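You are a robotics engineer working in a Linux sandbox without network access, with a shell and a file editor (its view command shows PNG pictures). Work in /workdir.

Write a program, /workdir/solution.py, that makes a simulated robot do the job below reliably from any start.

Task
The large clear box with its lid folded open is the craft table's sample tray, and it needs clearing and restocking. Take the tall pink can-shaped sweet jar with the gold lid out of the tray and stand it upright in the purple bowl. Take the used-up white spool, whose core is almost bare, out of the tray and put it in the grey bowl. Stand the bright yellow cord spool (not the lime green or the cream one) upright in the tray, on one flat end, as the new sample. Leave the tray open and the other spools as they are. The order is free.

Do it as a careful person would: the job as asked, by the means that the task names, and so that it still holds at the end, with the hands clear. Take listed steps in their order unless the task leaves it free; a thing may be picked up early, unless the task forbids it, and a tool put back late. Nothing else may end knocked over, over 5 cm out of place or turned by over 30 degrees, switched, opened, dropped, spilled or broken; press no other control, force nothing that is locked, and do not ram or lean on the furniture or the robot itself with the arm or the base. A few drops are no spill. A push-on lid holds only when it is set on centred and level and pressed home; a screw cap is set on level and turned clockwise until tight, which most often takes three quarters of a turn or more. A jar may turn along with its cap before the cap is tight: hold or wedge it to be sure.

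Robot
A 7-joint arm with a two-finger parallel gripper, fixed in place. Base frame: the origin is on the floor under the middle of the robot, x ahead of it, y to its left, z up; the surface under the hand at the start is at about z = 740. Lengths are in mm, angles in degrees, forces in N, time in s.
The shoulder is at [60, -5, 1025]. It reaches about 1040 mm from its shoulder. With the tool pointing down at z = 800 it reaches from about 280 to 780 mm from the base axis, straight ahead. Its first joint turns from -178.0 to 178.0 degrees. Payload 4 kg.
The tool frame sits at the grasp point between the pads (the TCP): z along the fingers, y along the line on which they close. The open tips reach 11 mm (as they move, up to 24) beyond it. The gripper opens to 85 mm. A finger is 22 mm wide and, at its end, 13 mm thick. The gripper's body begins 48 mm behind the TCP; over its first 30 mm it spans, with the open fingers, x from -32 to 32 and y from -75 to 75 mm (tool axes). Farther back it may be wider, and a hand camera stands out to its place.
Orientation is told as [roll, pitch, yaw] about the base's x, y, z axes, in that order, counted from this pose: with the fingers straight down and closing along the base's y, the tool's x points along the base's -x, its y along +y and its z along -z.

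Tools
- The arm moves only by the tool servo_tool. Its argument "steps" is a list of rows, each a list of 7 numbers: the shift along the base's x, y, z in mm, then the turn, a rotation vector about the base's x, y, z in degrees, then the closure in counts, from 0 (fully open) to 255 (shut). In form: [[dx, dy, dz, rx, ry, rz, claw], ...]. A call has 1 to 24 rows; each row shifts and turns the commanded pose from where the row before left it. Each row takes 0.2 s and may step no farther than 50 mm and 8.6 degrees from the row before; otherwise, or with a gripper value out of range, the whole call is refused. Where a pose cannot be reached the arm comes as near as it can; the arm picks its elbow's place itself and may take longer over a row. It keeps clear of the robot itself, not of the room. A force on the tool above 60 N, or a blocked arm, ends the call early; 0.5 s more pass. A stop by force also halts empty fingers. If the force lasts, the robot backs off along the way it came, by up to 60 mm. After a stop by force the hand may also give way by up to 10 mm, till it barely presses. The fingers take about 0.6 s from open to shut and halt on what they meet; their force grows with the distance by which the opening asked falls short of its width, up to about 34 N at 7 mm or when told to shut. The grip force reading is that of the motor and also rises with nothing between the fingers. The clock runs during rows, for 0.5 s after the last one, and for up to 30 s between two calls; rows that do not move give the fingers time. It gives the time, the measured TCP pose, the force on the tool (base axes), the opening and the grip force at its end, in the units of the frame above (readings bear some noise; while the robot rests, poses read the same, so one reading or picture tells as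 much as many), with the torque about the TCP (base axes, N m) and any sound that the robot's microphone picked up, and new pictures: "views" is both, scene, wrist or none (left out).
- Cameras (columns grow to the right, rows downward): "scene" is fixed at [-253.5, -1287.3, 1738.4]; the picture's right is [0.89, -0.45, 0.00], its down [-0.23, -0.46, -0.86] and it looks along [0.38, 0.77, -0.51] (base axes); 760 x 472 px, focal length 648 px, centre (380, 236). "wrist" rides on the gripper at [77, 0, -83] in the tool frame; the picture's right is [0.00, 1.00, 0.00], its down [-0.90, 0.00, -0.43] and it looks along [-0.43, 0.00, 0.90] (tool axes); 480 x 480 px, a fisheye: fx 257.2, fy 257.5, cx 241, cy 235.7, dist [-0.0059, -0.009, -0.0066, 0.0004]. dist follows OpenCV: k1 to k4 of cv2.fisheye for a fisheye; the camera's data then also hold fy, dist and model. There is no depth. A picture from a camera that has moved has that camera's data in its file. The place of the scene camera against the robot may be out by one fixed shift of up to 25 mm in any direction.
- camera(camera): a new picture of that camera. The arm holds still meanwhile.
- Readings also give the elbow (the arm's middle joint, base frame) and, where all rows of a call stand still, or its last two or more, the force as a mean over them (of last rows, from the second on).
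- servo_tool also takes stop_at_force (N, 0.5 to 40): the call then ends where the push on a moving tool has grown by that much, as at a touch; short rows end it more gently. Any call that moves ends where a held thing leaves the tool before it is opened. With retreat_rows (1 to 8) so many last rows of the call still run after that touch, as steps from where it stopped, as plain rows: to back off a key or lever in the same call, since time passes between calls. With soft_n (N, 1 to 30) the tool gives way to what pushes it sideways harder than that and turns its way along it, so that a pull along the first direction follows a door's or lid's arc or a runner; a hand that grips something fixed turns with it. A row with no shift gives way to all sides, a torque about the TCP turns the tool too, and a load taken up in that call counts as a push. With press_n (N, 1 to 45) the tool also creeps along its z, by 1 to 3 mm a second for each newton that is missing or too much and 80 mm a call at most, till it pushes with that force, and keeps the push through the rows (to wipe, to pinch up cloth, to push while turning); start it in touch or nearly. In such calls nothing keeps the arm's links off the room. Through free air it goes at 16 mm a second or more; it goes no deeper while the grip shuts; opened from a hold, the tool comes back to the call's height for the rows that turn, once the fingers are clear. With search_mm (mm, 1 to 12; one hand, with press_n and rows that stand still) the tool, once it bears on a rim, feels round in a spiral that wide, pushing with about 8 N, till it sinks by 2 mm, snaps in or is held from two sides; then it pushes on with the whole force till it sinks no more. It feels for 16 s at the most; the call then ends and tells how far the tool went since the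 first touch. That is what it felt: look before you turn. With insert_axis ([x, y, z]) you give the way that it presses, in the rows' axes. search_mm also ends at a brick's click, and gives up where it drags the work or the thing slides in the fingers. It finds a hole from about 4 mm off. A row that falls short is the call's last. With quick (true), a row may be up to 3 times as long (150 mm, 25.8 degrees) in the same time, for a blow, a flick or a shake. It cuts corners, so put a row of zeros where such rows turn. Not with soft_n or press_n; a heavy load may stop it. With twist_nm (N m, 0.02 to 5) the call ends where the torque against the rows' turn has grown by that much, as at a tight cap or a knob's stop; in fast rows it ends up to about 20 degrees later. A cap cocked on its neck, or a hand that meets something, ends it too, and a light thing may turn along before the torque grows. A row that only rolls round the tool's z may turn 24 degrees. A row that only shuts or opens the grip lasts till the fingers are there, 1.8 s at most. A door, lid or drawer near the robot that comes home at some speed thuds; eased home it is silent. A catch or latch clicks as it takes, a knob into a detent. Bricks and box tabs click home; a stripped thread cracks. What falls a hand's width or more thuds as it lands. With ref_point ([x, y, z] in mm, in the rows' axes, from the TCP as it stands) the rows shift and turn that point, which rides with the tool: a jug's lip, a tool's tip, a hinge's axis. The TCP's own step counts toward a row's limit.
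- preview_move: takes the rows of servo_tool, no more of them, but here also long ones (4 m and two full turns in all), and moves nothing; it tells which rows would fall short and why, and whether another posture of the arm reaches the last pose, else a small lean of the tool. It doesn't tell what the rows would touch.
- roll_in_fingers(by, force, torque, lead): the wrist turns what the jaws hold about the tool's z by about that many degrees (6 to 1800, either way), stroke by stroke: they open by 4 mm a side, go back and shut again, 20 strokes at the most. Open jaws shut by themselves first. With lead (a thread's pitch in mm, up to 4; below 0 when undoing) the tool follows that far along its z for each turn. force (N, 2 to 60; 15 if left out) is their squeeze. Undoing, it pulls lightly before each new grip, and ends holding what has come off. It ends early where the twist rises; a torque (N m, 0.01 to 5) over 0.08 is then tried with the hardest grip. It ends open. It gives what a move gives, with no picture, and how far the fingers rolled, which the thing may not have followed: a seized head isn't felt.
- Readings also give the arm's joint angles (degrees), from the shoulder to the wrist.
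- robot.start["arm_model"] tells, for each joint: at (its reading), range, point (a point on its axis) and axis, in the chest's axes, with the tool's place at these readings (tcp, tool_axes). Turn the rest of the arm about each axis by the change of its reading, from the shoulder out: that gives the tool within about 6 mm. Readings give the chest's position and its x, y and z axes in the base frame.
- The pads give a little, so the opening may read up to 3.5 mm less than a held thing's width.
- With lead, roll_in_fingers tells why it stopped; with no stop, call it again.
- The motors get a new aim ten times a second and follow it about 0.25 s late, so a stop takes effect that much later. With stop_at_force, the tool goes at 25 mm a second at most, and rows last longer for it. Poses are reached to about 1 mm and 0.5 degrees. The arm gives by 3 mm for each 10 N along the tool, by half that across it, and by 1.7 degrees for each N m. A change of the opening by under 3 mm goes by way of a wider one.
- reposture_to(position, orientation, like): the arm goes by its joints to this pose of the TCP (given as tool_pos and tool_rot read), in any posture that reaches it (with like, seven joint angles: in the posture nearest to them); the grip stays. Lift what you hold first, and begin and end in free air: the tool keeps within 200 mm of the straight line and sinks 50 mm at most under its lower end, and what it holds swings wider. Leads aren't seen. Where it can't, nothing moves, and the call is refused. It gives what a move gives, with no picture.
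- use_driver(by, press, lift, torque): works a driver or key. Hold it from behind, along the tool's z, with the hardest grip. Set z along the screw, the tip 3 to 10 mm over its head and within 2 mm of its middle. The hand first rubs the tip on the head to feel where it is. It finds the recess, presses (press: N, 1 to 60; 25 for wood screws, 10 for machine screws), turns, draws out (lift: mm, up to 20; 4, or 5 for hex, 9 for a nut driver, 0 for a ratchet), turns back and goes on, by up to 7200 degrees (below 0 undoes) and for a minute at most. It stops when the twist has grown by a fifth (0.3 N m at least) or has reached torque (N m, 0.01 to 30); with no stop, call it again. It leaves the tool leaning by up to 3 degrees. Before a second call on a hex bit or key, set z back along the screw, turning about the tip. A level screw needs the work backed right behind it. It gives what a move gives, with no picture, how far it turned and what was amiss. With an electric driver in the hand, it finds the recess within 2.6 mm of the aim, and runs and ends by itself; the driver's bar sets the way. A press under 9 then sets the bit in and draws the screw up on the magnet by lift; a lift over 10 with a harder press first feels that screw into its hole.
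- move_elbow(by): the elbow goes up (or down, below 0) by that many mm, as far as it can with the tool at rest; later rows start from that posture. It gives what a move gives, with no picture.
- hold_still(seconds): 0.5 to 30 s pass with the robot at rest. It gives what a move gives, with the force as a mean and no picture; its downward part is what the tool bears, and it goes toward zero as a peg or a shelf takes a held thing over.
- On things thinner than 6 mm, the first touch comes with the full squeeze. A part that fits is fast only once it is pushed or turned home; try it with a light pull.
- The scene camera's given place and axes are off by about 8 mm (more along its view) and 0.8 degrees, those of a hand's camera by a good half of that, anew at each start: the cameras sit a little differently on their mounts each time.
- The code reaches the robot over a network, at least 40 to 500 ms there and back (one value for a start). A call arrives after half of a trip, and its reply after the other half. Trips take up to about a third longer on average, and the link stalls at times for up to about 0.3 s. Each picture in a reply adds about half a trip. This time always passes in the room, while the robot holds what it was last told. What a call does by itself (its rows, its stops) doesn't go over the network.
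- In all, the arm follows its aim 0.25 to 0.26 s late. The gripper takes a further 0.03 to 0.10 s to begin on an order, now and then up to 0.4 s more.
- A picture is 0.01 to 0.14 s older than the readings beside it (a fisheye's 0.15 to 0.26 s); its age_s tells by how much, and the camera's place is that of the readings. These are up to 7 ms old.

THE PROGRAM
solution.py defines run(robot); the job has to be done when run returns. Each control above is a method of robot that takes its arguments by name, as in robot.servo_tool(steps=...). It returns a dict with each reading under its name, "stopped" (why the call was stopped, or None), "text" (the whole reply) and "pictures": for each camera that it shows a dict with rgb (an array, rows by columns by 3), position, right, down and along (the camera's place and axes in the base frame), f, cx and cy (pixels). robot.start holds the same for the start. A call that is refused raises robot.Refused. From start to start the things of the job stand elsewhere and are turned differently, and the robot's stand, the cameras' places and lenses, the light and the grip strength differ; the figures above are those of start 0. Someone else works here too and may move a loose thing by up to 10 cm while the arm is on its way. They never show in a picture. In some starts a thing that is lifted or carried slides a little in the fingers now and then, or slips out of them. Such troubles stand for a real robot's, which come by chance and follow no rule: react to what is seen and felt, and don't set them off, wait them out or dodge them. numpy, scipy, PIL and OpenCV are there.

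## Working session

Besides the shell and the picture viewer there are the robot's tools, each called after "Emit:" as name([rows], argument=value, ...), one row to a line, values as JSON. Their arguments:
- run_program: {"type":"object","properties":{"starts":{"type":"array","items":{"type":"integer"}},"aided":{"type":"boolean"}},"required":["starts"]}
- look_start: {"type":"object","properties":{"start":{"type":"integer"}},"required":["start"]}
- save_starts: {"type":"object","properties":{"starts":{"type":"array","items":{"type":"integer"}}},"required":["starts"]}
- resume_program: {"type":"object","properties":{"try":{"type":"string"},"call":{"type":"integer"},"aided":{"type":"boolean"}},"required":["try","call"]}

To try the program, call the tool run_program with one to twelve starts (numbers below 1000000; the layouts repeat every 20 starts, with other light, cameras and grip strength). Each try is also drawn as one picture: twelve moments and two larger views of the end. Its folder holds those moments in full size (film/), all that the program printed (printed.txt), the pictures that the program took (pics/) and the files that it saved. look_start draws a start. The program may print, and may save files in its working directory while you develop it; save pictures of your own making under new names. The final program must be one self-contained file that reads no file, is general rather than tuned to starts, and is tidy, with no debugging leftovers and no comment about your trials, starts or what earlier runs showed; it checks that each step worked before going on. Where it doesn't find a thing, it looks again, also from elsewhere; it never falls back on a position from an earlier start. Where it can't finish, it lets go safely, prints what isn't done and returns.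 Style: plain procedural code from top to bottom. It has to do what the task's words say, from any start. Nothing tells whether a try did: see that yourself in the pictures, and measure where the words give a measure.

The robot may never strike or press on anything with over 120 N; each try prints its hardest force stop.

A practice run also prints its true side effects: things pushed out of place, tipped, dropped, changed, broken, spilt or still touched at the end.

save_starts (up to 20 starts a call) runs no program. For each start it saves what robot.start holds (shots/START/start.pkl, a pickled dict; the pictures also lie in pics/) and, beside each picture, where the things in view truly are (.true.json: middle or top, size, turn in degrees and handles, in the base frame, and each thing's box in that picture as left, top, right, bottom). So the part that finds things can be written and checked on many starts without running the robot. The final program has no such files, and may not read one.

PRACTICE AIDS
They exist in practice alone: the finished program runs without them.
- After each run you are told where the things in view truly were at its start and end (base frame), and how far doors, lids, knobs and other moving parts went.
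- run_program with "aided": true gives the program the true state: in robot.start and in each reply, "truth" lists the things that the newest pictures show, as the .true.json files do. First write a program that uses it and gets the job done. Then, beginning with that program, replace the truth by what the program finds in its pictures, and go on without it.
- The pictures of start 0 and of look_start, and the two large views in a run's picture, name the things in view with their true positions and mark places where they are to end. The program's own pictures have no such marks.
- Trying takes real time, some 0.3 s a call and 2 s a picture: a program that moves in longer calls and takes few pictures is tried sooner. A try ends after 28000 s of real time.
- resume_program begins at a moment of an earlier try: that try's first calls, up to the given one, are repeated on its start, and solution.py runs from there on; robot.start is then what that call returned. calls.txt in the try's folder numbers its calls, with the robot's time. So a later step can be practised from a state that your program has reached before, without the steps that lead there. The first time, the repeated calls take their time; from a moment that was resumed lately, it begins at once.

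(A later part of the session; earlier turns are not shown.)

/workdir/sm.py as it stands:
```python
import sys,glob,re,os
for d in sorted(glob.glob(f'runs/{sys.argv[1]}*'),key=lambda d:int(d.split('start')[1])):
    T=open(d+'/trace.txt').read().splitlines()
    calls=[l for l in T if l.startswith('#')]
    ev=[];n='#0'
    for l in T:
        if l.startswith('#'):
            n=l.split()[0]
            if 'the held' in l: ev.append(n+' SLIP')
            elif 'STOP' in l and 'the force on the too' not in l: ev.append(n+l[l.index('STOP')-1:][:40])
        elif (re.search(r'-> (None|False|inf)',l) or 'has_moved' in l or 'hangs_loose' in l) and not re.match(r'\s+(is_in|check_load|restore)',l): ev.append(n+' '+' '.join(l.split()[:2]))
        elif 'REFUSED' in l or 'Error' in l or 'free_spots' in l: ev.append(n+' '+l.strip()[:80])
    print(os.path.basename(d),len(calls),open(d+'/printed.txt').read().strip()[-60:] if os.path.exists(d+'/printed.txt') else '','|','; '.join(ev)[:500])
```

```bash
cd /workdir && cat src/00_head.py src/05_things.py src/50_plan.py src/60_move.py
```

```text
"""Clears the sample tray and restocks it.

The hand camera is first calibrated on marks on the table. Each thing is then found by fitting a
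model of its shape to the pictures, gripped where the hand has most room, carried low, set down by
touch and looked at again. A thing that was moved or has slipped is found anew and, if it fell
over, stood up again; a bowl that it pushed aside is drawn back. Lengths are in mm, angles in degrees.
"""
import itertools

import cv2
import numpy as np
from scipy.ndimage import distance_transform_edt, map_coordinates
from scipy.optimize import least_squares
from scipy.spatial.transform import Rotation

UP = np.array([0.0, 0.0, 1.0])
FINGERS_DOWN = np.diag([-1.0, 1.0, -1.0])
WIDEST = 85.0           # the gripper's full opening
HALO = 6.0              # the band beside a thing that should not show its colour
GOOD_MATCH = 0.5        # the least score at which a thing counts as found
FAIR_MATCH = 0.3        # the same from afar or in the hand's shadow
TRAVEL_GAP = 22.0       # the room kept under the empty hand
LEG = 60.0              # the farthest that a load is carried between two checks
MAP_HALF, MAP_STEP = 840.0, 6.0

# What is known of the robot and the table; filled in as the job goes on.
state = {}

# Round things as stacks of cylinders about their middle: (from, to, radius, side, ends).
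# "side" and "ends" name the colour layers that these faces show; "sign" is the layer searched for.
# "fallen" stands in for "parts" when the thing lies on its side, where the light falls on it otherwise.
# "depths" are the distances below the top at which a standing thing may be gripped, the best first;
# "gap" is the room kept under it while it is carried.
JAR = {"name": "sweet jar", "radius": 35.0, "length": 130.0, "bore": 0.0, "sign": "pink",
       "depths": (40, 34, 28), "gap": 15.0, "must_stand": True,
       "parts": [(-65, 44, 35, "pink", "pink"), (44, 52, 32.5, "pink", "pink"), (52, 65, 30, "brim", "gold")]}
USED = {"name": "used-up spool", "radius": 24.5, "length": 46.0, "bore": 15.7, "sign": "white",
        "depths": (9, 4, -3, -8, -12), "gap": 26.0, "must_stand": False,
        "parts": [(-23, -21, 24.5, "pale", "pale"), (-21, 21, 17.5, "pale", "pale"),
                  (21, 23, 24.5, "pale", "white")],
        "fallen": [(-23, -21, 24.5, "pale", "pale"), (-21, -13, 17.5, "pale", "pale"),
                   (-13, 13, 17.5, "white", "white"), (13, 21, 17.5, "pale", "pale"), (21, 23, 24.5, "pale", "pale")]}
YELLOW = {"name": "yellow spool", "radius": 24.5, "length": 46.0, "bore": 15.7, "sign": "yellow",
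          "depths": (15, 12, 7, 0, -7, -12), "gap": 26.0, "must_stand": True,
          "parts": [(-23, -21, 24.5, "pale", "pale"), (-21, 21, 24, "yellow", "yellow"),
                    (21, 23, 24.5, "pale", "white")],
          "fallen": [(-23, -21, 24.5, "pale", "pale"), (-21, 21, 24, "yellow", "yellow"),
                     (21, 23, 24.5, "pale", "pale")]}
PURPLE = {"name": "purple bowl", "radius": 69.0, "length": 51.0, "bore": 0.0, "sign": "purple", "floor": 4.0,
          "parts": [(-25.5, 0, 56, "purple", "purple"), (0, 21, 63, "purple", "purple"),
                    (21, 25.5, 69, "purple", "purple")]}
GREY = {"name": "grey bowl", "radius": 69.0, "length": 61.0, "bore": 0.0, "sign": "grey", "floor": 4.0,
        "parts": [(26, 30.5, 69, "grey", "grey")]}
# The tray in its own axes: x points from its middle to the hinge, beyond which the open lid lies.
TRAY = {"name": "tray", "half": np.array([54.5, 74.0]), "length": 36.0, "floor": 2.0, "lid_rise": 26.0,
        "label_at": 113.0, "label_half": np.array([21.0, 42.0])}
JOBS = ((JAR, PURPLE), (USED, GREY), (YELLOW, TRAY))


# ---------------------------------------------------------------- planning

def box_points(x, y, z, spacing):
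    """Points on the faces of a box."""
    ticks = [np.linspace(low, high, int(np.ceil((high - low) / spacing)) + 1) for low, high in (x, y, z)]
    points = np.stack(np.meshgrid(*ticks, indexing="ij"), -1)
    on_face = np.ones(points.shape[:3], bool)
    on_face[1:-1, 1:-1, 1:-1] = False
    return points[on_face]


def tip_reach(opening):
    """How far the fingertips reach beyond the grasp point; they swing forward as they close."""
    return np.sqrt(57.0 ** 2 - (opening / 2 - 5) ** 2) - 32


def hand_points(opening):
    """Points on the fingers, their links, the gripper's body and the camera, in tool axes."""
    inner, tip = opening / 2, tip_reach(opening)
    finger = np.concatenate([box_points((-11, 11), (inner, inner + 13), (tip - 36, tip), 4.5),
                             box_points((-15, 15), (inner, inner + 31), (-48, tip - 38), 7)])
    return np.concatenate([finger, finger * [1, -1, 1],
                           box_points((-32, 32), (-45, 45), (-78, -48), 11),
                           box_points((-18, 18), (-inner - 32, inner + 32), (-78, -48), 14),
                           box_points((-68, 45), (-42, 42), (-130, -80), 20),
                           box_points((55, 100), (-22, 22), (-110, -68), 12),
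                           box_points((-47, 100), (-47, 47), (-190, -135), 28)])


def thing_points(thing, centre, axis):
    u, v = across(axis)
    around = np.linspace(0, 2 * np.pi, 32, endpoint=False)[:, None]
    ring = thing["radius"] * (np.cos(around) * u + np.sin(around) * v)
    return np.concatenate([centre + h * thing["length"] * axis + k * ring
                           for h in np.linspace(-0.5, 0.5, 7) for k in ((1, 0.5) if abs(h) == 0.5 else (1,))])


def distance_to_thing(thing, pose, points):
    along = (points - pose["centre"]) @ pose["axis"]
    out = np.linalg.norm(points - pose["centre"] - along[:, None] * pose["axis"], axis=1)
    return box_distance(np.column_stack([out, along]), [thing["radius"], thing["length"] / 2])


def angles_of(position, frame):
    """Roll, pitch and yaw, with the yaw counted so that the wrist stays off its stop."""
    roll, pitch, yaw = Rotation.from_matrix(frame @ FINGERS_DOWN).as_euler("xyz", degrees=True)
    easy = easy_yaw(position)
    return np.array([roll, pitch, easy + wrap(yaw - easy)])


def easy_yaw(position):
    """The yaw at which the last joint stands in the middle of its range."""
    return 180 + bearing(position - state["shoulder"])


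def wrist_turn(position, frame):
    return abs(angles_of(position, frame)[2] - easy_yaw(position))


def in_reach(position, frame):
    upper, fore, hand = state["links"]
    wrist = position - hand * frame[:, 2] - state["shoulder"]
    span = np.linalg.norm(wrist)
    bend = np.degrees(np.arccos(np.clip((span ** 2 - upper ** 2 - fore ** 2) / (2 * upper * fore), -1, 1)))
    if not 22 < bend < 142.5 or np.hypot(wrist[0], wrist[1]) < 110 or wrist_turn(position, frame) > 158:
        return False
    dip = np.degrees(np.arccos((span ** 2 + fore ** 2 - upper ** 2) / (2 * span * fore)))
    return angle_between(turn(np.cross(UP, wrist), dip) @ wrist, frame[:, 2]) < 110


def between(start, end, step, swing=7.5):
    """Poses from start to end, without the first, at most step mm and swing degrees apart."""
    a, b = angles_of(*start), angles_of(*end)
    count = int(max(1, np.ceil(np.linalg.norm(end[0] - start[0]) / step),
                    np.ceil((np.linalg.norm((b - a)[1:]) + abs(b - a)[0]) / swing)))
    return [(start[0] + (end[0] - start[0]) * s,
             Rotation.from_euler("xyz", a + (b - a) * s, degrees=True).as_matrix() @ FINGERS_DOWN)
            for s in np.arange(1, count + 1) / count]


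def route(start, end, under, opening, load=None, bow=0.0):
    """Poses from start to end, or to just above it, that pass over the skyline "under", curving to the
    left by the share bow of the distance. With a load the way keeps low, so that a slip ends in a short
    fall. None if out of reach."""
    points = hand_points(opening)
    if load:
        points = np.concatenate([points, thing_points(load["thing"], load["centre"], load["axis"])])
    poses = [start] + between(start, end, 8.0, 2.0)
    aside = bow * np.outer(np.sin(np.linspace(0, np.pi, len(poses))), np.cross(UP, end[0] - start[0]))
    poses = [(position + by, frame) for (position, frame), by in zip(poses, aside)]
    need = np.zeros(len(poses))
    for i, (position, frame) in enumerate(poses):
        spread = points @ frame.T
        top = under(position + spread, bool(load and level_distance(position, start[0]) < 30))
        need[i] = (top - spread[:, 2]).max() + (load["thing"]["gap"] if load else TRAVEL_GAP)
    need[-1] = max(need[-1], end[0][2])
    if not load:
        need = np.maximum(need, [position[2] for position, _ in poses])
    apart = np.abs(np.subtract.outer(*[np.arange(len(poses))] * 2))
    need = (need - 4.5 * np.maximum(apart - 1, 0)).max(1)
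    need = np.maximum(need, start[0][2] - 10.0 * apart[0])
    way = [(np.append(position[:2], z), frame) for (position, frame), z in zip(poses, need)]
    if not all(in_reach(*pose) for pose in way[3::3] + way[-1:]):
        return None
    rise = between(start, way[0], 25.0) + [way[0]] if way[0][0][2] > start[0][2] + 1 else []
    return rise + way[3:-1:3] + way[-1:] + (between(way[-1], end, 25.0) if not load else [])


def opening_for(thing):
    return min(WIDEST, 2 * thing["radius"] + 16)


def releasing(thing):
    """The opening that just frees a thing."""
    return 2 * thing["radius"] + 9


def setting_upright(axis):
    """The least turn that makes an axis point up."""
    return turn(np.cross(axis, UP), angle_between(axis, UP))


def tightness(free):
    """The cost of leaving the hand so little room."""
    return max(7 - free, 0) + 3 * max(3 - free, 0)


def plan_grasp(thing, blocked, goal):
    """The tool's pose for gripping the thing: in reach, with room for the hand, unlike the blocked
    poses, and such that the hand leans no more than it must at the goal. None if there is none."""
    pose, goal_place = pose_of(thing), pose_of(goal)["centre"]
    room = room_near(pose["centre"], thing)
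    wide, shut = hand_points(opening_for(thing)), hand_points(2 * thing["radius"])
    palm = wide[wide[:, 2] <= -48]
    lean = lean_of(pose)
    axes = [pose["axis"], -pose["axis"]] if thing is YELLOW and lean > 60 else [pose["axis"]]
    if lean < 8:
        yaws, tilts, lifts = range(0, 360, 6), (0, 12, 24, 30, 35, 40), (0,)
    else:
        # A spool that lies flat can be gripped by its ends as well.
        yaws = bearing(pose["axis"]) + np.arange(0, 360, 90 if thing["bore"] and lean > 80 else 180)
        tilts, lifts = range(-55, 56, 5), (0, 4, 8)
    depths = thing["depths"] if lean < 50 else (65, 52, 42, 36, 30, 24) if thing is JAR else (23,)
    must_lean = not all(in_reach(goal_place + rise * UP, hand_frame(easy_yaw(goal_place)))
                        for rise in (thing["length"] / 2, 170))
    best = (np.inf, None)
    for axis, yaw, tilt in itertools.product(axes, yaws, tilts):
        frame = hand_frame(yaw, tilt)
        later = angle_between((setting_upright(axis) @ frame)[:, 2], -UP) if thing["must_stand"] else abs(tilt)
        for (rank, depth), lift in itertools.product(enumerate(depths), lifts):
            position = pose["centre"] + axis * (thing["length"] / 2 - depth) + UP * lift
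            cost = ((1.1 if lean < 50 else 0.6) * rank + 0.25 * lift + 0.03 * abs(tilt)
                    + 0.03 * later + 0.25 * max(later - 50, 0) + 8 * (must_lean and later < 20)
                    + 0.01 * wrist_turn(position, frame))
            for place, way in blocked:
                cost += 5 * (np.linalg.norm(position - place) < 12 and abs(frame[:, 1] @ way[:, 1]) > 0.96)
                cost += 3 * (frame[:, 1] @ way[:, 1] > 0.7)
            if cost > best[0] or not (in_reach(position, frame) and in_reach(position + 60 * UP, frame)):
                continue
            if distance_to_thing(thing, pose, position + palm @ frame.T).min() < 4:
                continue
            hand = position + np.concatenate([wide, shut]) @ frame.T
            free, below_foot = room(hand).min(), ((hand - pose["centre"]) @ axis).min() < 2 - thing["length"] / 2
            cost += tightness(free) + 10 * (thing["must_stand"] and below_foot)
            if free > 0 and cost < best[0]:
                best = (cost, (position, frame), axis)
    return best[1] and {"pose": best[1], "axis": best[2]}


def plan_set_down(load, feet, hover, frames, lean_cost=0.0):
    """The way to hover mm above one of the places, and the tool's pose with the load resting there.
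    Of the given tool frames, each at any yaw, the one with most room is taken. None if there is none."""
    thing, start = load["thing"], state["aim"]
    room = room_near(feet[0], thing)
    hand, body = hand_points(releasing(thing)), thing_points(thing, load["centre"], load["axis"])
    options = []
    for (rank, (foot, level)), yaw in itertools.product(enumerate(itertools.product(feet, frames)), range(0, 360, 10)):
        frame = turn(UP, yaw) @ level
        position = foot - frame @ load["centre"] * [1, 1, 0] - UP * (body @ frame.T)[:, 2].min()
        if not in_reach(position, frame) or room(position + body @ frame.T + 14 * UP).min() <= 0:
            continue
        free = room(position + hand @ frame.T).min()
        swing = abs(angles_of(position, frame)[2] - angles_of(*start)[2])
        if free > 0:
            options.append((3 * rank + 0.03 * swing + 0.01 * wrist_turn(position, frame) + tightness(free)
                            + lean_cost * abs(wrap(bearing(frame @ load["axis"]) - easy_yaw(position) + 180)),
                            position, frame))
    under, far = skyline(start[0], feet[0], thing), level_distance(start[0], feet[0]) > 150
    plans, tried = [], []
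    for cost, position, frame in sorted(options, key=lambda option: option[0]):
        if (far or not plans) and len(tried) < 10 and all(angle_between(frame[:, 0], x) > 35 for x in tried):
            tried.append(frame[:, 0])
            for bow in (0.0, -0.15, 0.15) if far and len(plans) < 7 else (0.0,):
                way = route(start, (position + hover * UP, frame), under, state["reading"]["finger_gap"], load, bow)
                if way:
                    height = np.mean([pose[0][2] for pose in way])
                    plans.append({"way": way, "rest": (position, frame), "cost": cost + 0.15 * height + 4 * abs(bow)})
    return min(plans, key=lambda plan: plan["cost"], default=None)


def free_spots(thing, near):
    """Places on the bare table with room all round, in easy reach, the nearest first."""
    step = 10.0
    grid = level_grid(near, 400, step, state["table"])
    taken = (heights(grid, thing) > state["table"] + 12) | (map_value("bare", grid) < 0.3)
    room = distance_transform_edt(np.pad(~taken, 1))[1:-1, 1:-1] * step
    out = level_distance(grid, state["shoulder"])
    cost = level_distance(grid, near) + 4 * np.maximum(110 - room, 0) + 2 * np.maximum(370 - out, 0)
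    cost[(room < thing["length"] / 2 + 20) | (out > 680)] = np.inf
    spots = []
    while len(spots) < 4 and np.isfinite(cost.min()):
        spots.append(grid[np.unravel_index(cost.argmin(), cost.shape)])
        cost[level_distance(grid, spots[-1]) < 70] = np.inf
    return spots
# ---------------------------------------------------------------- moving

def measured():
    reading = state["reading"]
    frame = Rotation.from_euler("xyz", reading["tool_rot"], degrees=True).as_matrix() @ FINGERS_DOWN
    return np.array(reading["tool_pos"], float), frame


def follow(robot, poses, opening, look=False, **options):
    """Takes the tool through the poses. True if it got to the last one.
    With look, it comes to rest there and state["view"] is the new picture."""
    closure = int(round(255 * (1 - opening / WIDEST)))
    rows, (position, frame) = [], state["aim"]
    for to, to_frame in poses + poses[-1:] * look:
        shift, swing = to - position, Rotation.from_matrix(to_frame @ frame.T).as_rotvec(degrees=True)
        parts = int(max(np.linalg.norm(shift) / 49, np.linalg.norm(swing) / 8.5)) + 1
        rows += [[*(shift / parts).tolist(), *(swing / parts).tolist(), closure]] * parts
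        position, frame = to, to_frame
    state["opening"] = opening
    for first in range(0, len(rows), 24):
        shown = look and first + 24 >= len(rows)
        state["reading"] = robot.servo_tool(steps=rows[first:first + 24], views="wrist" if shown else "none", **options)
        if state["reading"]["stopped"]:
            break
    if state["reading"]["stopped"] or np.linalg.norm(measured()[0] - position) > 8:
        state["aim"] = measured()
        return False
    state["aim"] = (position, frame)
    if look:
        state["view"] = read_view(state["reading"]["pictures"]["wrist"])
    return True


def shift(robot, by, opening, step=25.0, **options):
    position, frame = state["aim"]
    return follow(robot, between((position, frame), (position + by, frame), step), opening, **options)


def set_fingers(robot, opening):
    follow(robot, [state["aim"]] * 3, opening)


def release(robot, thing):
    """Opens just enough to free a thing. Fingers that jam against a bowl's sides would take
    the bowl along, so they then shut again and open a little higher up."""
    set_fingers(robot, releasing(thing))
    for _ in range(3):
        if state["reading"]["finger_gap"] > releasing(thing) - 2.5:
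            return
        set_fingers(robot, 0)
        shift(robot, 7 * UP, 0)
        set_fingers(robot, releasing(thing))


def holding():
    return state["opening"] == 0 and state["reading"]["finger_gap"] > 20


def reposture(robot, position, frame):
    """Swings the empty hand to a pose high over the table, with the elbow up."""
    height = state["table"] + 260
    if state["aim"][0][2] < height - 5:
        inward = unit((state["shoulder"] - state["aim"][0]) * [1, 1, 0])
        far = max(level_distance(state["aim"][0], state["shoulder"]) - 700, 0)
        shift(robot, UP * min(70, height - state["aim"][0][2]), state["opening"])
        shift(robot, UP * (height - state["aim"][0][2]) + inward * far, state["opening"], step=40.0)
    position = np.append(position[:2], max(position[2], height))
    roll, pitch, yaw = angles_of(position, frame)
    like = [easy_yaw(position) - 180, 20, 0, 100, 0, 60, yaw - easy_yaw(position)]
    try:
        state["reading"] = robot.reposture_to(position=position.tolist(), like=[float(a) for a in like],
                                              orientation=[float(roll), float(pitch), float(wrap(yaw))])
    except robot.Refused:
        return
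    state["aim"] = measured()


def travel(robot, position, frame, opening):
    """Takes the empty hand to a pose and takes a picture there. True if it got there."""
    way = route(state["aim"], (position, frame), skyline(state["aim"][0], position),
                opening if opening == state["opening"] else WIDEST)
    if way and opening > state["opening"]:
        follow(robot, way[:len(way) // 2 + 1], state["opening"])
        way = way[len(way) // 2:]
    if way and follow(robot, way, opening, look=True):
        return True
    reposture(robot, position, frame)
    way = route(state["aim"], (position, frame), skyline(state["aim"][0], position), opening)
    return bool(way) and follow(robot, way, opening, look=True)


def viewpoint(target, side, height):
    """A pose of the tool from which the camera has a place in clear view, from a little to one side."""
    out = unit((target - state["shoulder"]) * [1, 1, 0])
    far = ramp(level_distance(target, state["shoulder"]), 420, 760)
    frame = hand_frame(easy_yaw(target), 36 * far)
    position = target + side * np.cross(UP, out) - out * (15 + 150 * far)
    position[2] = state["table"] + height
    for _ in range(40):
        if in_reach(position, frame):
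            break
        position += out * (10 if far < 0.5 else -10)
    return position, frame


def look_at(robot, target, height=195.0, side=90.0):
    """Two pictures of a place, from left and right."""
    if np.dot(np.cross(UP, target - state["shoulder"]), state["aim"][0] - target) < 0:
        side = -side
    if abs(state["reading"]["joint angles"][2]) > 60:
        reposture(robot, *viewpoint(target, side, height))
    return [state["view"] for s in (side, -side) if travel(robot, *viewpoint(target, s, height), WIDEST)]
```

```bash
cd /workdir && python3 sm.py 025 | head -60; cat build.sh; ls runs | tail -30
```

```text
025_start220 182 e purple bowl was pushed aside and is not back in its place. | #13P SLIP; #16P find purple; #23P has_moved sweet; #23P pick sweet; #28P has_moved sweet; #28P pick sweet; #33 plan_set_down ->; #33 free_spots sweet -> ([327,260,745],[387,220,745],[307,330,745],[377,310,745]); #41P has_moved sweet; #41P pick sweet; #46 plan_set_down ->; #46 free_spots sweet -> ([316,271,745],[366,221,745],[306,341,745],[386,291,745]); #54 plan_set_down ->; #54 free_spots sweet -> ([317,262,745],[377,222,745],[307,332,745],[377,302,745]); #62 plan_set_down ->; #62 free_spots sw
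#!/bin/bash
# build.sh [final | extra files...]
cd /workdir
python3 - "$@" <<'P'
import sys,glob
parts=[open(f).read().strip('\n') for f in sorted(glob.glob('src/*.py'))]
s=parts[0]+'\n\n'+'\n\n\n'.join(parts[1:])+'\n'
if sys.argv[1:]!=['final']:
    s+=open('debug_tail.py').read()+''.join(open(f).read() for f in sys.argv[1:])
open('solution.py','w').write(s)
compile(s,'solution.py','exec')
P
019_start109
020_start110
020_start111
020_start112
020_start113
020_start114
020_start115
020_start116
020_start117
020_start118
020_start119
021_start220
021_start221
021_start222
021_start223
021_start224
021_start225
021_start226
021_start227
021_start228
021_start229
021_start230
021_start231
022_start220
022_start229
023_start0
023_start9
024_start220
025_start220
026_start229
```

```bash
cd /workdir && ./build.sh final && awk 'length>120' solution.py | wc -l && wc -l solution.py && grep -n "truth\|open(\|pickle\|debug" solution.py; cp solution.py keep_final_027.py
```

```text
0
1440 solution.py
```

Emit:
run_program(starts=[300,301,302,303,304,305,306,307,308,309], aided=false)

```text
start 300: the program ran to its end; ended at 346 s after 88 calls; force stops 0; side effects: none; picture: runs/027_start300/film.png
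truly, at the start (base frame, mm): sealed fruit drop jar middle [320.0, 93.0, 807.0], turned -90.0 degrees; kit bowl middle [387.0, 242.0, 765.0], turned -16.0 degrees; used-up cord spool middle [320.0, 17.0, 765.0], turned -90.0 degrees; slop bowl middle [400.0, -343.0, 770.0], turned 71.0 degrees; cord spool middle [882.0, 165.0, 808.0], turned -90.0 degrees; card box middle [320.0, 60.0, 758.0], turned -90.0 degrees; second jig outer clip lever middle [595.0, -10.0, 829.0], turned to -2.0 degrees (shut -2.0, open 24.0); letter clip middle [612.0, -5.0, 839.0], turned 15.0 degrees; card box lid middle [431.0, 60.0, 783.0], turned to 170.0 degrees (shut 0.0, open 170.0); workshop card middle [600.0, -260.0, 740.0], turned -85.0 degrees; bracelet jig middle [696.0, 19.0, 784.0], turned 15.0 degrees; workshop card middle [585.0, -400.0, 740.0], turned -97.0 degrees; rubber stamp middle [730.0, -270.0, 775.0], turned -84.0 degrees; second jig sliding post middle [727.0, 27.0, 784.0], slid to 0.0 (shut 0.0, open 140.0)
truly, at the end (base frame, mm): sealed fruit drop jar middle [388.0, 242.0, 809.0], turned -84.0 degrees; kit bowl middle [387.0, 242.0, 765.0], turned -15.0 degrees; used-up cord spool middle [402.0, -341.0, 767.0], turned -90.0 degrees; slop bowl middle [400.0, -343.0, 770.0], turned 71.0 degrees; cord spool middle [320.0, 56.0, 765.0], turned -148.0 degrees; card box middle [320.0, 60.0, 758.0], turned -90.0 degrees; workshop card middle [585.0, -400.0, 740.0], turned -97.0 degrees; spare clip lever middle [591.0, -527.0, 752.0], turned to -35.0 degrees (shut -35.0, open 24.0); workshop card middle [600.0, -260.0, 740.0], turned -85.0 degrees; letter clip middle [597.0, -539.0, 762.0], turned -65.0 degrees; dial middle [560.0, -620.0, 788.0], turned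 to 0.0 degrees (shut 0.0, open 355.0); session timer middle [560.0, -620.0, 757.0], turned -90.0 degrees; pencil middle [690.0, -410.0, 744.0], turned -82.0 degrees
truly, parts that move: second jig outer clip lever turns from -2 (shut) to 24 (open) degrees: -2 at the start, -2 to -2 on the way, -2 at the end; card box lid turns from 0 (shut) to 170 (open) degrees: 170 at the start, 170 to 170 on the way, 170 at the end; second jig sliding post slides from 0 (shut) to 140 (open) mm: 0 at the start, 0 to 0 on the way, 0 at the end; second jig inner clip lever turns from -2 (shut) to 24 (open) degrees: -2 at the start, -2 to -2 on the way, -2 at the end; second jig wing nut turns from 0 (shut) to 180 (open) degrees: 0 at the start, 0 to 0 on the way, 0 at the end; first jig outer clip lever turns from -2 (shut) to 24 (open) degrees: -2 at the start, -2 to -2 on the way, -2 at the end; first jig sliding post slides from 0 (shut) to 140 (open) mm: 0 at the start, 0 to 0 on the way, 0 at the end; red pliers arm turns from 0 (shut) to 10 (open) degrees: -0 at the start, -0 to -0 on the way, -0 at the end
Done: the tray is cleared and restocked.

start 301: the program ran to its end; ended at 307 s after 72 calls; force stops 0; side effects: none; picture: runs/027_start301/film.png
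truly, at the start (base frame, mm): sealed fruit drop jar middle [320.0, 43.0, 807.0], turned -90.0 degrees; kit bowl middle [375.0, 335.0, 765.0], turned 80.0 degrees; used-up cord spool middle [320.0, -33.0, 765.0], turned -90.0 degrees; slop bowl middle [455.0, -350.0, 770.0], turned 97.0 degrees; cord spool middle [882.0, 115.0, 808.0], turned -90.0 degrees; card box middle [320.0, 10.0, 758.0], turned -90.0 degrees; card box lid middle [431.0, 10.0, 783.0], turned to 170.0 degrees (shut 0.0, open 170.0); second jig outer clip lever middle [595.0, -60.0, 829.0], turned to -2.0 degrees (shut -2.0, open 24.0); letter clip middle [612.0, -55.0, 839.0], turned 15.0 degrees; bracelet jig middle [696.0, -31.0, 784.0], turned 15.0 degrees; second jig sliding post middle [727.0, -23.0, 784.0], slid to 0.0 (shut 0.0, open 140.0); complex bracelet instruction sheet middle [670.0, 148.0, 740.0]; simple bracelet instruction sheet middle [670.0, 151.0, 740.0]; second jig inner clip lever middle [781.0, -9.0, 829.0], turned to -2.0 degrees (shut -2.0, open 24.0); braid bracelet instruction sheet middle [673.0, 204.0, 741.0]; letter clip middle [798.0, -5.0, 839.0], turned 15.0 degrees
truly, at the end (base frame, mm): sealed fruit drop jar middle [376.0, 333.0, 809.0], turned -90.0 degrees; kit bowl middle [375.0, 335.0, 765.0], turned 80.0 degrees; used-up cord spool middle [454.0, -350.0, 767.0], turned -90.0 degrees; slop bowl middle [455.0, -350.0, 770.0], turned 96.0 degrees; card box middle [320.0, 10.0, 758.0], turned -90.0 degrees; workshop card middle [585.0, -450.0, 740.0], turned -97.0 degrees; workshop card middle [600.0, -310.0, 740.0], turned -85.0 degrees; spare clip lever middle [591.0, -577.0, 752.0], turned to -35.0 degrees (shut -35.0, open 24.0); letter clip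 middle [597.0, -589.0, 762.0], turned -65.0 degrees; dial middle [560.0, -670.0, 788.0], turned to 0.0 degrees (shut 0.0, open 355.0); pencil middle [690.0, -460.0, 744.0], turned -82.0 degrees; session timer middle [560.0, -670.0, 757.0], turned -90.0 degrees; second jig outer clip lever middle [595.0, -60.0, 829.0], turned to -2.0 degrees (shut -2.0, open 24.0); card box lid middle [431.0, 10.0, 783.0], turned to 170.0 degrees (shut 0.0, open 170.0); rubber stamp middle [730.0, -320.0, 775.0], turned -84.0 degrees; letter clip middle [612.0, -55.0, 839.0], turned 15.0 degrees
truly, parts that move: card box lid turns from 0 (shut) to 170 (open) degrees: 170 at the start, 170 to 170 on the way, 170 at the end; second jig outer clip lever turns from -2 (shut) to 24 (open) degrees: -2 at the start, -2 to -2 on the way, -2 at the end; second jig sliding post slides from 0 (shut) to 140 (open) mm: 0 at the start, 0 to 0 on the way, 0 at the end; second jig inner clip lever turns from -2 (shut) to 24 (open) degrees: -2 at the start, -2 to -2 on the way, -2 at the end; second jig wing nut turns from 0 (shut) to 180 (open) degrees: 0 at the start, 0 to 0 on the way, 0 at the end; first jig outer clip lever turns from -2 (shut) to 24 (open) degrees: -2 at the start, -2 to -2 on the way, -2 at the end; first jig sliding post slides from 0 (shut) to 140 (open) mm: 0 at the start, 0 to 0 on the way, 0 at the end; first jig inner clip lever turns from -2 (shut) to 24 (open) degrees: -2 at the start, -2 to -2 on the way, -2 at the end
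Done: the tray is cleared and restocked.

start 302: the program ran to its end; ended at 286 s after 72 calls; force stops 0; side effects: none; picture: runs/027_start302/film.png
truly, at the start (base frame, mm): sealed fruit drop jar middle [320.0, 93.0, 807.0], turned -90.0 degrees; kit bowl middle [393.0, 454.0, 765.0], turned -16.0 degrees; used-up cord spool middle [320.0, 17.0, 765.0], turned -90.0 degrees; slop bowl middle [271.0, -229.0, 770.0], turned -87.0 degrees; cord spool middle [882.0, 165.0, 808.0], turned -90.0 degrees; card box middle [320.0, 60.0, 758.0], turned -90.0 degrees; workshop card middle [600.0, -260.0, 740.0], turned -85.0 degrees; workshop card middle [585.0, -400.0, 740.0], turned -97.0 degrees; second jig outer clip lever middle [595.0, -10.0, 829.0], turned to -2.0 degrees (shut -2.0, open 24.0); letter clip middle [612.0, -5.0, 839.0], turned 15.0 degrees; rubber stamp middle [730.0, -270.0, 775.0], turned -84.0 degrees; pencil middle [690.0, -410.0, 744.0], turned -82.0 degrees; spare clip lever middle [591.0, -528.0, 752.0], turned to -35.0 degrees (shut -35.0, open 24.0)
truly, at the end (base frame, mm): sealed fruit drop jar middle [392.0, 454.0, 809.0], turned -90.0 degrees; kit bowl middle [393.0, 454.0, 765.0], turned -16.0 degrees; used-up cord spool middle [273.0, -227.0, 767.0], turned -90.0 degrees; slop bowl middle [271.0, -229.0, 770.0], turned -87.0 degrees; cord spool middle [319.0, 61.0, 765.0], turned -154.0 degrees; card box middle [320.0, 60.0, 758.0], turned -90.0 degrees; card box lid middle [432.0, 60.0, 783.0], turned to 170.0 degrees (shut 0.0, open 170.0)
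truly, parts that move: second jig outer clip lever turns from -2 (shut) to 24 (open) degrees: -2 at the start, -2 to -2 on the way, -2 at the end; spare clip lever turns from -35 (shut) to 24 (open) degrees: -35 at the start, -35 to -35 on the way, -35 at the end; card box lid turns from 0 (shut) to 170 (open) degrees: 170 at the start, 170 to 170 on the way, 170 at the end; second jig sliding post slides from 0 (shut) to 140 (open) mm: 0 at the start, 0 to 0 on the way, 0 at the end; second jig inner clip lever turns from -2 (shut) to 24 (open) degrees: -2 at the start, -2 to -2 on the way, -2 at the end; second jig wing nut turns from 0 (shut) to 180 (open) degrees: 0 at the start, 0 to 0 on the way, 0 at the end; first jig outer clip lever turns from -2 (shut) to 24 (open) degrees: -2 at the start, -2 to -2 on the way, -2 at the end; first jig sliding post slides from 0 (shut) to 140 (open) mm: 0 at the start, 0 to 0 on the way, 0 at the end
Done: the tray is cleared and restocked.

start 303: the program ran to its end; ended at 325 s after 75 calls; force stops 0; side effects: none; picture: runs/027_start303/film.png
truly, at the start (base frame, mm): sealed fruit drop jar middle [320.0, 93.0, 807.0], turned -90.0 degrees; kit bowl middle [395.0, 560.0, 765.0], turned -107.0 degrees; used-up cord spool middle [320.0, 17.0, 765.0], turned -90.0 degrees; slop bowl middle [331.0, -315.0, 770.0], turned 100.0 degrees; cord spool middle [882.0, 165.0, 808.0], turned -90.0 degrees; card box middle [320.0, 60.0, 758.0], turned -90.0 degrees; card box lid middle [432.0, 60.0, 783.0], turned to 170.0 degrees (shut 0.0, open 170.0); second jig outer clip lever middle [595.0, -10.0, 829.0], turned to -2.0 degrees (shut -2.0, open 24.0); letter clip middle [612.0, -5.0, 839.0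], turned 15.0 degrees; first jig outer clip lever middle [641.0, 440.0, 829.0], turned to -2.0 degrees (shut -2.0, open 24.0); letter clip middle [656.0, 430.0, 839.0], turned -34.0 degrees
truly, at the end (base frame, mm): sealed fruit drop jar middle [396.0, 561.0, 809.0], turned -90.0 degrees; kit bowl middle [395.0, 560.0, 765.0], turned -107.0 degrees; used-up cord spool middle [334.0, -312.0, 767.0], turned -90.0 degrees; slop bowl middle [331.0, -315.0, 770.0], turned 100.0 degrees; cord spool middle [320.0, 58.0, 765.0], turned -153.0 degrees; card box middle [320.0, 60.0, 758.0], turned -90.0 degrees; workshop card middle [585.0, -400.0, 740.0], turned -97.0 degrees; workshop card middle [600.0, -260.0, 740.0], turned -85.0 degrees; spare clip lever middle [591.0, -528.0, 752.0], turned to -35.0 degrees (shut -35.0, open 24.0); dial middle [560.0, -620.0, 788.0], turned to 0.0 degrees (shut 0.0, open 355.0); letter clip middle [597.0, -539.0, 762.0], turned -65.0 degrees; session timer middle [560.0, -620.0, 757.0], turned -90.0 degrees
truly, parts that move: card box lid turns from 0 (shut) to 170 (open) degrees: 170 at the start, 170 to 170 on the way, 170 at the end; second jig outer clip lever turns from -2 (shut) to 24 (open) degrees: -2 at the start, -2 to -2 on the way, -2 at the end; first jig outer clip lever turns from -2 (shut) to 24 (open) degrees: -2 at the start, -2 to -2 on the way, -2 at the end; second jig sliding post slides from 0 (shut) to 140 (open) mm: 0 at the start, 0 to 0 on the way, 0 at the end; second jig inner clip lever turns from -2 (shut) to 24 (open) degrees: -2 at the start, -2 to -2 on the way, -2 at the end; second jig wing nut turns from 0 (shut) to 180 (open) degrees: 0 at the start, 0 to 0 on the way, 0 at the end; first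 jig sliding post slides from 0 (shut) to 140 (open) mm: 0 at the start, 0 to 0 on the way, 0 at the end; red pliers arm turns from 0 (shut) to 10 (open) degrees: -0 at the start, -0 to -0 on the way, -0 at the end
Done: the tray is cleared and restocked.

start 304: the program ran to its end; ended at 287 s after 66 calls; force stops 0; side effects: none; picture: runs/027_start304/film.png
truly, at the start (base frame, mm): sealed fruit drop jar middle [320.0, 93.0, 807.0], turned -90.0 degrees; kit bowl middle [357.0, 293.0, 765.0], turned 173.0 degrees; used-up cord spool middle [320.0, 17.0, 765.0], turned -90.0 degrees; slop bowl middle [378.0, -194.0, 770.0], turned 45.0 degrees; cord spool middle [882.0, 165.0, 808.0], turned -90.0 degrees; card box middle [320.0, 60.0, 758.0], turned -90.0 degrees; card box lid middle [432.0, 60.0, 783.0], turned to 170.0 degrees (shut 0.0, open 170.0); second jig outer clip lever middle [595.0, -10.0, 829.0], turned to -2.0 degrees (shut -2.0, open 24.0); letter clip middle [612.0, -5.0, 839.0], turned 15.0 degrees; complex bracelet instruction sheet middle [670.0, 198.0, 740.0]; simple bracelet instruction sheet middle [670.0, 201.0, 740.0]; braid bracelet instruction sheet middle [673.0, 254.0, 741.0]; bracelet jig middle [696.0, 18.0, 784.0], turned 15.0 degrees; first jig outer clip lever middle [641.0, 440.0, 829.0], turned to -2.0 degrees (shut -2.0, open 24.0); letter clip middle [656.0, 430.0, 839.0], turned -34.0 degrees; second jig sliding post middle [727.0, 27.0, 784.0], slid to 0.0 (shut 0.0, open 140.0)
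truly, at the end (base frame, mm): sealed fruit drop jar middle [355.0, 292.0, 809.0], turned -87.0 degrees; kit bowl middle [357.0, 293.0, 765.0], turned 173.0 degrees; used-up cord spool middle [379.0, -190.0, 767.0], turned -101.0 degrees; slop bowl middle [378.0, -194.0, 770.0], turned 45.0 degrees; cord spool middle [317.0, 59.0, 765.0], turned -159.0 degrees; card box middle [320.0, 60.0, 758.0], turned -90.0 degrees; workshop card middle [600.0, -260.0, 740.0], turned -85.0 degrees; workshop card middle [585.0, -400.0, 740.0], turned -97.0 degrees; card box lid middle [432.0, 60.0, 783.0], turned to 170.0 degrees (shut 0.0, open 170.0); second jig outer clip lever middle [595.0, -10.0, 829.0], turned to -2.0 degrees (shut -2.0, open 24.0); letter clip middle [612.0, -5.0, 839.0], turned 15.0 degrees
truly, parts that move: card box lid turns from 0 (shut) to 170 (open) degrees: 170 at the start, 170 to 170 on the way, 170 at the end; second jig outer clip lever turns from -2 (shut) to 24 (open) degrees: -2 at the start, -2 to -2 on the way, -2 at the end; first jig outer clip lever turns from -2 (shut) to 24 (open) degrees: -2 at the start, -2 to -2 on the way, -2 at the end; second jig sliding post slides from 0 (shut) to 140 (open) mm: 0 at the start, 0 to 0 on the way, 0 at the end; second jig inner clip lever turns from -2 (shut) to 24 (open) degrees: -2 at the start, -2 to -2 on the way, -2 at the end; second jig wing nut turns from 0 (shut) to 180 (open) degrees: 0 at the start, 0 to 0 on the way, 0 at the end; first jig sliding post slides from 0 (shut) to 140 (open) mm: 0 at the start, 0 to 0 on the way, 0 at the end; red pliers arm turns from 0 (shut) to 10 (open) degrees: -0 at the start, -0 to -0 on the way, -0 at the end
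Done: the tray is cleared and restocked.

start 305: the program ran to its end; ended at 288 s after 68 calls; force stops 0; side effects: none; picture: runs/027_start305/film.png
truly, at the start (base frame, mm): sealed fruit drop jar middle [320.0, 93.0, 807.0], turned -90.0 degrees; kit bowl middle [389.0, 385.0, 765.0], turned -163.0 degrees; used-up cord spool middle [320.0, 17.0, 765.0], turned -90.0 degrees; slop bowl middle [397.0, -132.0, 770.0], turned -100.0 degrees; cord spool middle [882.0, 165.0, 808.0], turned -90.0 degrees; card box middle [320.0, 60.0, 758.0], turned -90.0 degrees; second jig outer clip lever middle [595.0, -10.0, 829.0], turned to -2.0 degrees (shut -2.0, open 24.0); letter clip middle [612.0, -5.0, 839.0], turned 15.0 degrees; card box lid middle [432.0, 60.0, 783.0], turned to 170.0 degrees (shut 0.0, open 170.0); bracelet jig middle [696.0, 18.0, 784.0], turned 15.0 degrees; second jig sliding post middle [727.0, 27.0, 784.0], slid to 0.0 (shut 0.0, open 140.0); second jig inner clip lever middle [781.0, 41.0, 829.0], turned to -2.0 degrees (shut -2.0, open 24.0); second jig wing nut middle [755.0, 34.0, 787.0], turned to 0.0 degrees (shut 0.0, open 180.0); letter clip middle [798.0, 45.0, 839.0], turned 15.0 degrees
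truly, at the end (base frame, mm): sealed fruit drop jar middle [388.0, 385.0, 809.0], turned -90.0 degrees; kit bowl middle [389.0, 385.0, 765.0], turned -163.0 degrees; used-up cord spool middle [396.0, -133.0, 767.0], turned -90.0 degrees; slop bowl middle [397.0, -132.0, 770.0], turned -100.0 degrees; cord spool middle [322.0, 59.0, 765.0], turned -147.0 degrees; card box middle [320.0, 60.0, 758.0], turned -90.0 degrees; card box lid middle [432.0, 60.0, 783.0], turned to 170.0 degrees (shut 0.0, open 170.0); workshop card middle [600.0, -260.0, 740.0], turned -85.0 degrees; second jig outer clip lever middle [595.0, -10.0, 829.0], turned to -2.0 degrees (shut -2.0, open 24.0); letter clip middle [612.0, -5.0, 839.0], turned 15.0 degrees; workshop card middle [585.0, -400.0, 740.0], turned -97.0 degrees; bracelet jig middle [696.0, 18.0, 784.0], turned 15.0 degrees
truly, parts that move: second jig outer clip lever turns from -2 (shut) to 24 (open) degrees: -2 at the start, -2 to -2 on the way, -2 at the end; card box lid turns from 0 (shut) to 170 (open) degrees: 170 at the start, 170 to 170 on the way, 170 at the end; second jig sliding post slides from 0 (shut) to 140 (open) mm: 0 at the start, 0 to 0 on the way, 0 at the end; second jig inner clip lever turns from -2 (shut) to 24 (open) degrees: -2 at the start, -2 to -2 on the way, -2 at the end; second jig wing nut turns from 0 (shut) to 180 (open) degrees: 0 at the start, 0 to 0 on the way, 0 at the end; first jig outer clip lever turns from -2 (shut) to 24 (open) degrees: -2 at the start, -2 to -2 on the way, -2 at the end; first jig sliding post slides from 0 (shut) to 140 (open) mm: 0 at the start, 0 to 0 on the way, 0 at the end; red pliers arm turns from 0 (shut) to 10 (open) degrees: -0 at the start,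 -0 to -0 on the way, -0 at the end
Done: the tray is cleared and restocked.

start 306: the program ran to its end; ended at 368 s after 90 calls; force stops 0; side effects: card box was pushed out of place; picture: runs/027_start306/film.png
truly, at the start (base frame, mm): sealed fruit drop jar middle [320.0, 43.0, 807.0], turned -90.0 degrees; kit bowl middle [271.0, 233.0, 765.0], turned 102.0 degrees; used-up cord spool middle [320.0, -33.0, 765.0], turned -90.0 degrees; slop bowl middle [299.0, -223.0, 770.0], turned -16.0 degrees; cord spool middle [882.0, 115.0, 808.0], turned -90.0 degrees; card box middle [320.0, 10.0, 758.0], turned -90.0 degrees; second jig outer clip lever middle [595.0, -60.0, 829.0], turned to -2.0 degrees (shut -2.0, open 24.0); letter clip middle [612.0, -55.0, 839.0], turned 15.0 degrees; card box lid middle [431.0, 10.0, 783.0], turned to 170.0 degrees (shut 0.0, open 170.0); bracelet jig middle [696.0, -32.0, 784.0], turned 15.0 degrees; second jig sliding post middle [727.0, -23.0, 784.0], slid to 0.0 (shut 0.0, open 140.0); second jig inner clip lever middle [781.0, -9.0, 829.0], turned to -2.0 degrees (shut -2.0, open 24.0); workshop card middle [600.0, -310.0, 740.0], turned -85.0 degrees; letter clip middle [798.0, -5.0, 839.0], turned 15.0 degrees
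truly, at the end (base frame, mm): sealed fruit drop jar middle [270.0, 232.0, 809.0], turned -87.0 degrees; kit bowl middle [271.0, 233.0, 765.0], turned 102.0 degrees; used-up cord spool middle [298.0, -219.0, 767.0], turned -102.0 degrees; slop bowl middle [299.0, -223.0, 770.0], turned -16.0 degrees; cord spool middle [473.0, 11.0, 771.0], turned -155.0 degrees; card box middle [327.0, 9.0, 780.0], turned -90.0 degrees; card box lid middle [439.0, 10.0, 755.0], turned to 170.0 degrees (shut 0.0, open 170.0); workshop card middle [600.0, -310.0, 740.0], turned -85.0 degrees
truly, parts that move: second jig outer clip lever turns from -2 (shut) to 24 (open) degrees: -2 at the start, -2 to -2 on the way, -2 at the end; card box lid turns from 0 (shut) to 170 (open) degrees: 170 at the start, 170 to 170 on the way, 170 at the end; second jig sliding post slides from 0 (shut) to 140 (open) mm: 0 at the start, 0 to 0 on the way, 0 at the end; second jig inner clip lever turns from -2 (shut) to 24 (open) degrees: -2 at the start, -2 to -2 on the way, -2 at the end; second jig wing nut turns from 0 (shut) to 180 (open) degrees: 0 at the start, 0 to 0 on the way, 0 at the end; first jig outer clip lever turns from -2 (shut) to 24 (open) degrees: -2 at the start, -2 to -2 on the way, -2 at the end; first jig sliding post slides from 0 (shut) to 140 (open) mm: 0 at the start, 0 to 0 on the way, 0 at the end; first jig inner clip lever turns from -2 (shut) to 24 (open) degrees: -2 at the start, -2 to -2 on the way, -2 at the end
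Not done: the yellow spool is not in the tray as asked.

start 307: the program ran to its end; ended at 297 s after 72 calls; force stops 0; side effects: none; picture: runs/027_start307/film.png
truly, at the start (base frame, mm): sealed fruit drop jar middle [320.0, 93.0, 807.0], turned -90.0 degrees; kit bowl middle [389.0, 486.0, 765.0], turned 129.0 degrees; used-up cord spool middle [320.0, 17.0, 765.0], turned -90.0 degrees; slop bowl middle [414.0, -269.0, 770.0], turned 77.0 degrees; cord spool middle [882.0, 165.0, 808.0], turned -90.0 degrees; card box middle [320.0, 60.0, 758.0], turned -90.0 degrees; second jig outer clip lever middle [595.0, -10.0, 829.0], turned to -2.0 degrees (shut -2.0, open 24.0); letter clip middle [612.0, -5.0, 839.0], turned 15.0 degrees; card box lid middle [431.0, 60.0, 783.0], turned to 170.0 degrees (shut 0.0, open 170.0); bracelet jig middle [696.0, 19.0, 784.0], turned 15.0 degrees; second jig sliding post middle [727.0, 27.0, 784.0], slid to 0.0 (shut 0.0, open 140.0); second jig inner clip lever middle [781.0, 41.0, 829.0], turned to -2.0 degrees (shut -2.0, open 24.0); second jig wing nut middle [755.0, 35.0, 787.0], turned to 0.0 degrees (shut 0.0, open 180.0); letter clip middle [798.0, 45.0, 839.0], turned 15.0 degrees; complex bracelet instruction sheet middle [670.0, 198.0, 740.0]; simple bracelet instruction sheet middle [670.0, 201.0, 740.0]
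truly, at the end (base frame, mm): sealed fruit drop jar middle [389.0, 489.0, 809.0], turned -90.0 degrees; kit bowl middle [389.0, 486.0, 765.0], turned 129.0 degrees; used-up cord spool middle [414.0, -270.0, 767.0], turned -90.0 degrees; slop bowl middle [414.0, -269.0, 770.0], turned 77.0 degrees; cord spool middle [323.0, 59.0, 765.0], turned -147.0 degrees; card box middle [320.0, 60.0, 758.0], turned -90.0 degrees; workshop card middle [585.0, -400.0, 740.0], turned -97.0 degrees; workshop card middle [600.0, -260.0, 740.0], turned -85.0 degrees; spare clip lever middle [591.0, -527.0, 752.0], turned to -35.0 degrees (shut -35.0, open 24.0); letter clip middle [597.0, -539.0, 762.0], turned -65.0 degrees; dial middle [560.0, -620.0, 788.0], turned to 0.0 degrees (shut 0.0, open 355.0); session timer middle [560.0, -620.0, 757.0], turned -90.0 degrees; pencil middle [690.0, -410.0, 744.0], turned -82.0 degrees; second jig outer clip lever middle [595.0, -10.0, 829.0], turned to -2.0 degrees (shut -2.0, open 24.0); card box lid middle [432.0, 60.0, 783.0], turned to 170.0 degrees (shut 0.0, open 170.0); rubber stamp middle [730.0, -270.0, 775.0], turned -84.0 degrees
truly, parts that move: second jig outer clip lever turns from -2 (shut) to 24 (open) degrees: -2 at the start, -2 to -2 on the way, -2 at the end; card box lid turns from 0 (shut) to 170 (open) degrees: 170 at the start, 170 to 170 on the way, 170 at the end; second jig sliding post slides from 0 (shut) to 140 (open) mm: 0 at the start, 0 to 0 on the way, 0 at the end; second jig inner clip lever turns from -2 (shut) to 24 (open) degrees: -2 at the start, -2 to -2 on the way, -2 at the end; second jig wing nut turns from 0 (shut) to 180 (open) degrees: 0 at the start, 0 to 0 on the way, 0 at the end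; first jig outer clip lever turns from -2 (shut) to 24 (open) degrees: -2 at the start, -2 to -2 on the way, -2 at the end; first jig sliding post slides from 0 (shut) to 140 (open) mm: 0 at the start, 0 to 0 on the way, 0 at the end; red pliers arm turns from 0 (shut) to 10 (open) degrees: -0 at the start, -0 to -0 on the way, -0 at the end
Done: the tray is cleared and restocked.

start 308: the program ran to its end; ended at 300 s after 71 calls; force stops 0; side effects: none; picture: runs/027_start308/film.png
truly, at the start (base frame, mm): sealed fruit drop jar middle [320.0, 93.0, 807.0], turned -90.0 degrees; kit bowl middle [324.0, 434.0, 765.0], turned 22.0 degrees; used-up cord spool middle [320.0, 17.0, 765.0], turned -90.0 degrees; slop bowl middle [439.0, -234.0, 770.0], turned -35.0 degrees; cord spool middle [882.0, 165.0, 808.0], turned -90.0 degrees; card box middle [320.0, 60.0, 758.0], turned -90.0 degrees; card box lid middle [432.0, 60.0, 783.0], turned to 170.0 degrees (shut 0.0, open 170.0); second jig outer clip lever middle [595.0, -10.0, 829.0], turned to -2.0 degrees (shut -2.0, open 24.0); letter clip middle [612.0, -5.0, 839.0], turned 15.0 degrees; bracelet jig middle [696.0, 18.0, 784.0], turned 15.0 degrees; second jig sliding post middle [727.0, 27.0, 784.0], slid to 0.0 (shut 0.0, open 140.0); second jig inner clip lever middle [781.0, 41.0, 829.0], turned to -2.0 degrees (shut -2.0, open 24.0); complex bracelet instruction sheet middle [670.0, 198.0, 740.0]; simple bracelet instruction sheet middle [670.0, 201.0, 740.0]; letter clip middle [798.0, 45.0, 839.0], turned 15.0 degrees; braid bracelet instruction sheet middle [673.0, 254.0, 741.0]
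truly, at the end (base frame, mm): sealed fruit drop jar middle [324.0, 433.0, 809.0], turned -90.0 degrees; kit bowl middle [324.0, 434.0, 765.0], turned 22.0 degrees; used-up cord spool middle [439.0, -234.0, 767.0], turned -90.0 degrees; slop bowl middle [439.0, -234.0, 770.0], turned -35.0 degrees; cord spool middle [318.0, 59.0, 765.0], turned -154.0 degrees; card box middle [320.0, 60.0, 758.0], turned -90.0 degrees; workshop card middle [600.0, -260.0, 740.0], turned -85.0 degrees; workshop card middle [585.0, -400.0, 740.0], turned -97.0 degrees; spare clip lever middle [591.0, -528.0, 752.0], turned to -35.0 degrees (shut -35.0, open 24.0); second jig outer clip lever middle [595.0, -10.0, 829.0], turned to -2.0 degrees (shut -2.0, open 24.0); letter clip middle [597.0, -539.0, 762.0], turned -65.0 degrees; letter clip middle [612.0, -5.0, 839.0], turned 15.0 degrees; pencil middle [690.0, -410.0, 744.0], turned -82.0 degrees; card box lid middle [432.0, 60.0, 783.0], turned to 170.0 degrees (shut 0.0, open 170.0); rubber stamp middle [730.0, -270.0, 775.0], turned -84.0 degrees; dial middle [560.0, -620.0, 788.0], turned to 0.0 degrees (shut 0.0, open 355.0)
truly, parts that move: card box lid turns from 0 (shut) to 170 (open) degrees: 170 at the start, 170 to 170 on the way, 170 at the end; second jig outer clip lever turns from -2 (shut) to 24 (open) degrees: -2 at the start, -2 to -2 on the way, -2 at the end; second jig sliding post slides from 0 (shut) to 140 (open) mm: 0 at the start, 0 to 0 on the way, 0 at the end; second jig inner clip lever turns from -2 (shut) to 24 (open) degrees: -2 at the start, -2 to -2 on the way, -2 at the end; second jig wing nut turns from 0 (shut) to 180 (open) degrees: 0 at the start, 0 to 0 on the way, 0 at the end; first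 jig outer clip lever turns from -2 (shut) to 24 (open) degrees: -2 at the start, -2 to -2 on the way, -2 at the end; first jig sliding post slides from 0 (shut) to 140 (open) mm: 0 at the start, 0 to 0 on the way, 0 at the end; red pliers arm turns from 0 (shut) to 10 (open) degrees: -0 at the start, -0 to -0 on the way, -0 at the end
Done: the tray is cleared and restocked.

start 309: the program ran to its end; ended at 319 s after 73 calls; force stops 0; side effects: none; picture: runs/027_start309/film.png
truly, at the start (base frame, mm): sealed fruit drop jar middle [320.0, 93.0, 807.0], turned -90.0 degrees; kit bowl middle [264.0, 307.0, 765.0], turned 18.0 degrees; used-up cord spool middle [320.0, 17.0, 765.0], turned -90.0 degrees; slop bowl middle [259.0, -287.0, 770.0], turned -102.0 degrees; cord spool middle [882.0, 165.0, 808.0], turned -90.0 degrees; card box middle [320.0, 60.0, 758.0], turned -90.0 degrees; card box lid middle [432.0, 60.0, 783.0], turned to 170.0 degrees (shut 0.0, open 170.0); first jig outer clip lever middle [641.0, 440.0, 829.0], turned to -2.0 degrees (shut -2.0, open 24.0); letter clip middle [656.0, 430.0, 839.0], turned -34.0 degrees; second jig outer clip lever middle [595.0, -10.0, 829.0], turned to -2.0 degrees (shut -2.0, open 24.0); letter clip middle [612.0, -5.0, 839.0], turned 15.0 degrees; braid bracelet instruction sheet middle [673.0, 254.0, 741.0]; simple bracelet instruction sheet middle [670.0, 201.0, 740.0]; complex bracelet instruction sheet middle [670.0, 198.0, 740.0]; bracelet jig middle [728.0, 381.0, 784.0], turned -34.0 degrees; first jig inner clip lever middle [801.0, 332.0, 829.0], turned to -2.0 degrees (shut -2.0, open 24.0)
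truly, at the end (base frame, mm): sealed fruit drop jar middle [263.0, 306.0, 809.0], turned -90.0 degrees; kit bowl middle [264.0, 307.0, 765.0], turned 18.0 degrees; used-up cord spool middle [259.0, -284.0, 767.0], turned -90.0 degrees; slop bowl middle [259.0, -287.0, 770.0], turned -102.0 degrees; cord spool middle [320.0, 61.0, 765.0], turned -154.0 degrees; card box middle [320.0, 60.0, 758.0], turned -90.0 degrees
truly, parts that move: card box lid turns from 0 (shut) to 170 (open) degrees: 170 at the start, 170 to 170 on the way, 170 at the end; first jig outer clip lever turns from -2 (shut) to 24 (open) degrees: -2 at the start, -2 to -2 on the way, -2 at the end; second jig outer clip lever turns from -2 (shut) to 24 (open) degrees: -2 at the start, -2 to -2 on the way, -2 at the end; first jig inner clip lever turns from -2 (shut) to 24 (open) degrees: -2 at the start, -2 to -2 on the way, -2 at the end; second jig sliding post slides from 0 (shut) to 140 (open) mm: 0 at the start, 0 to 0 on the way, 0 at the end; second jig inner clip lever turns from -2 (shut) to 24 (open) degrees: -2 at the start, -2 to -2 on the way, -2 at the end; second jig wing nut turns from 0 (shut) to 180 (open) degrees: 0 at the start, 0 to 0 on the way, 0 at the end; first jig sliding post slides from 0 (shut) to 140 (open) mm: 0 at the start, 0 to 0 on the way, 0 at the end
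Done: the tray is cleared and restocked.
```

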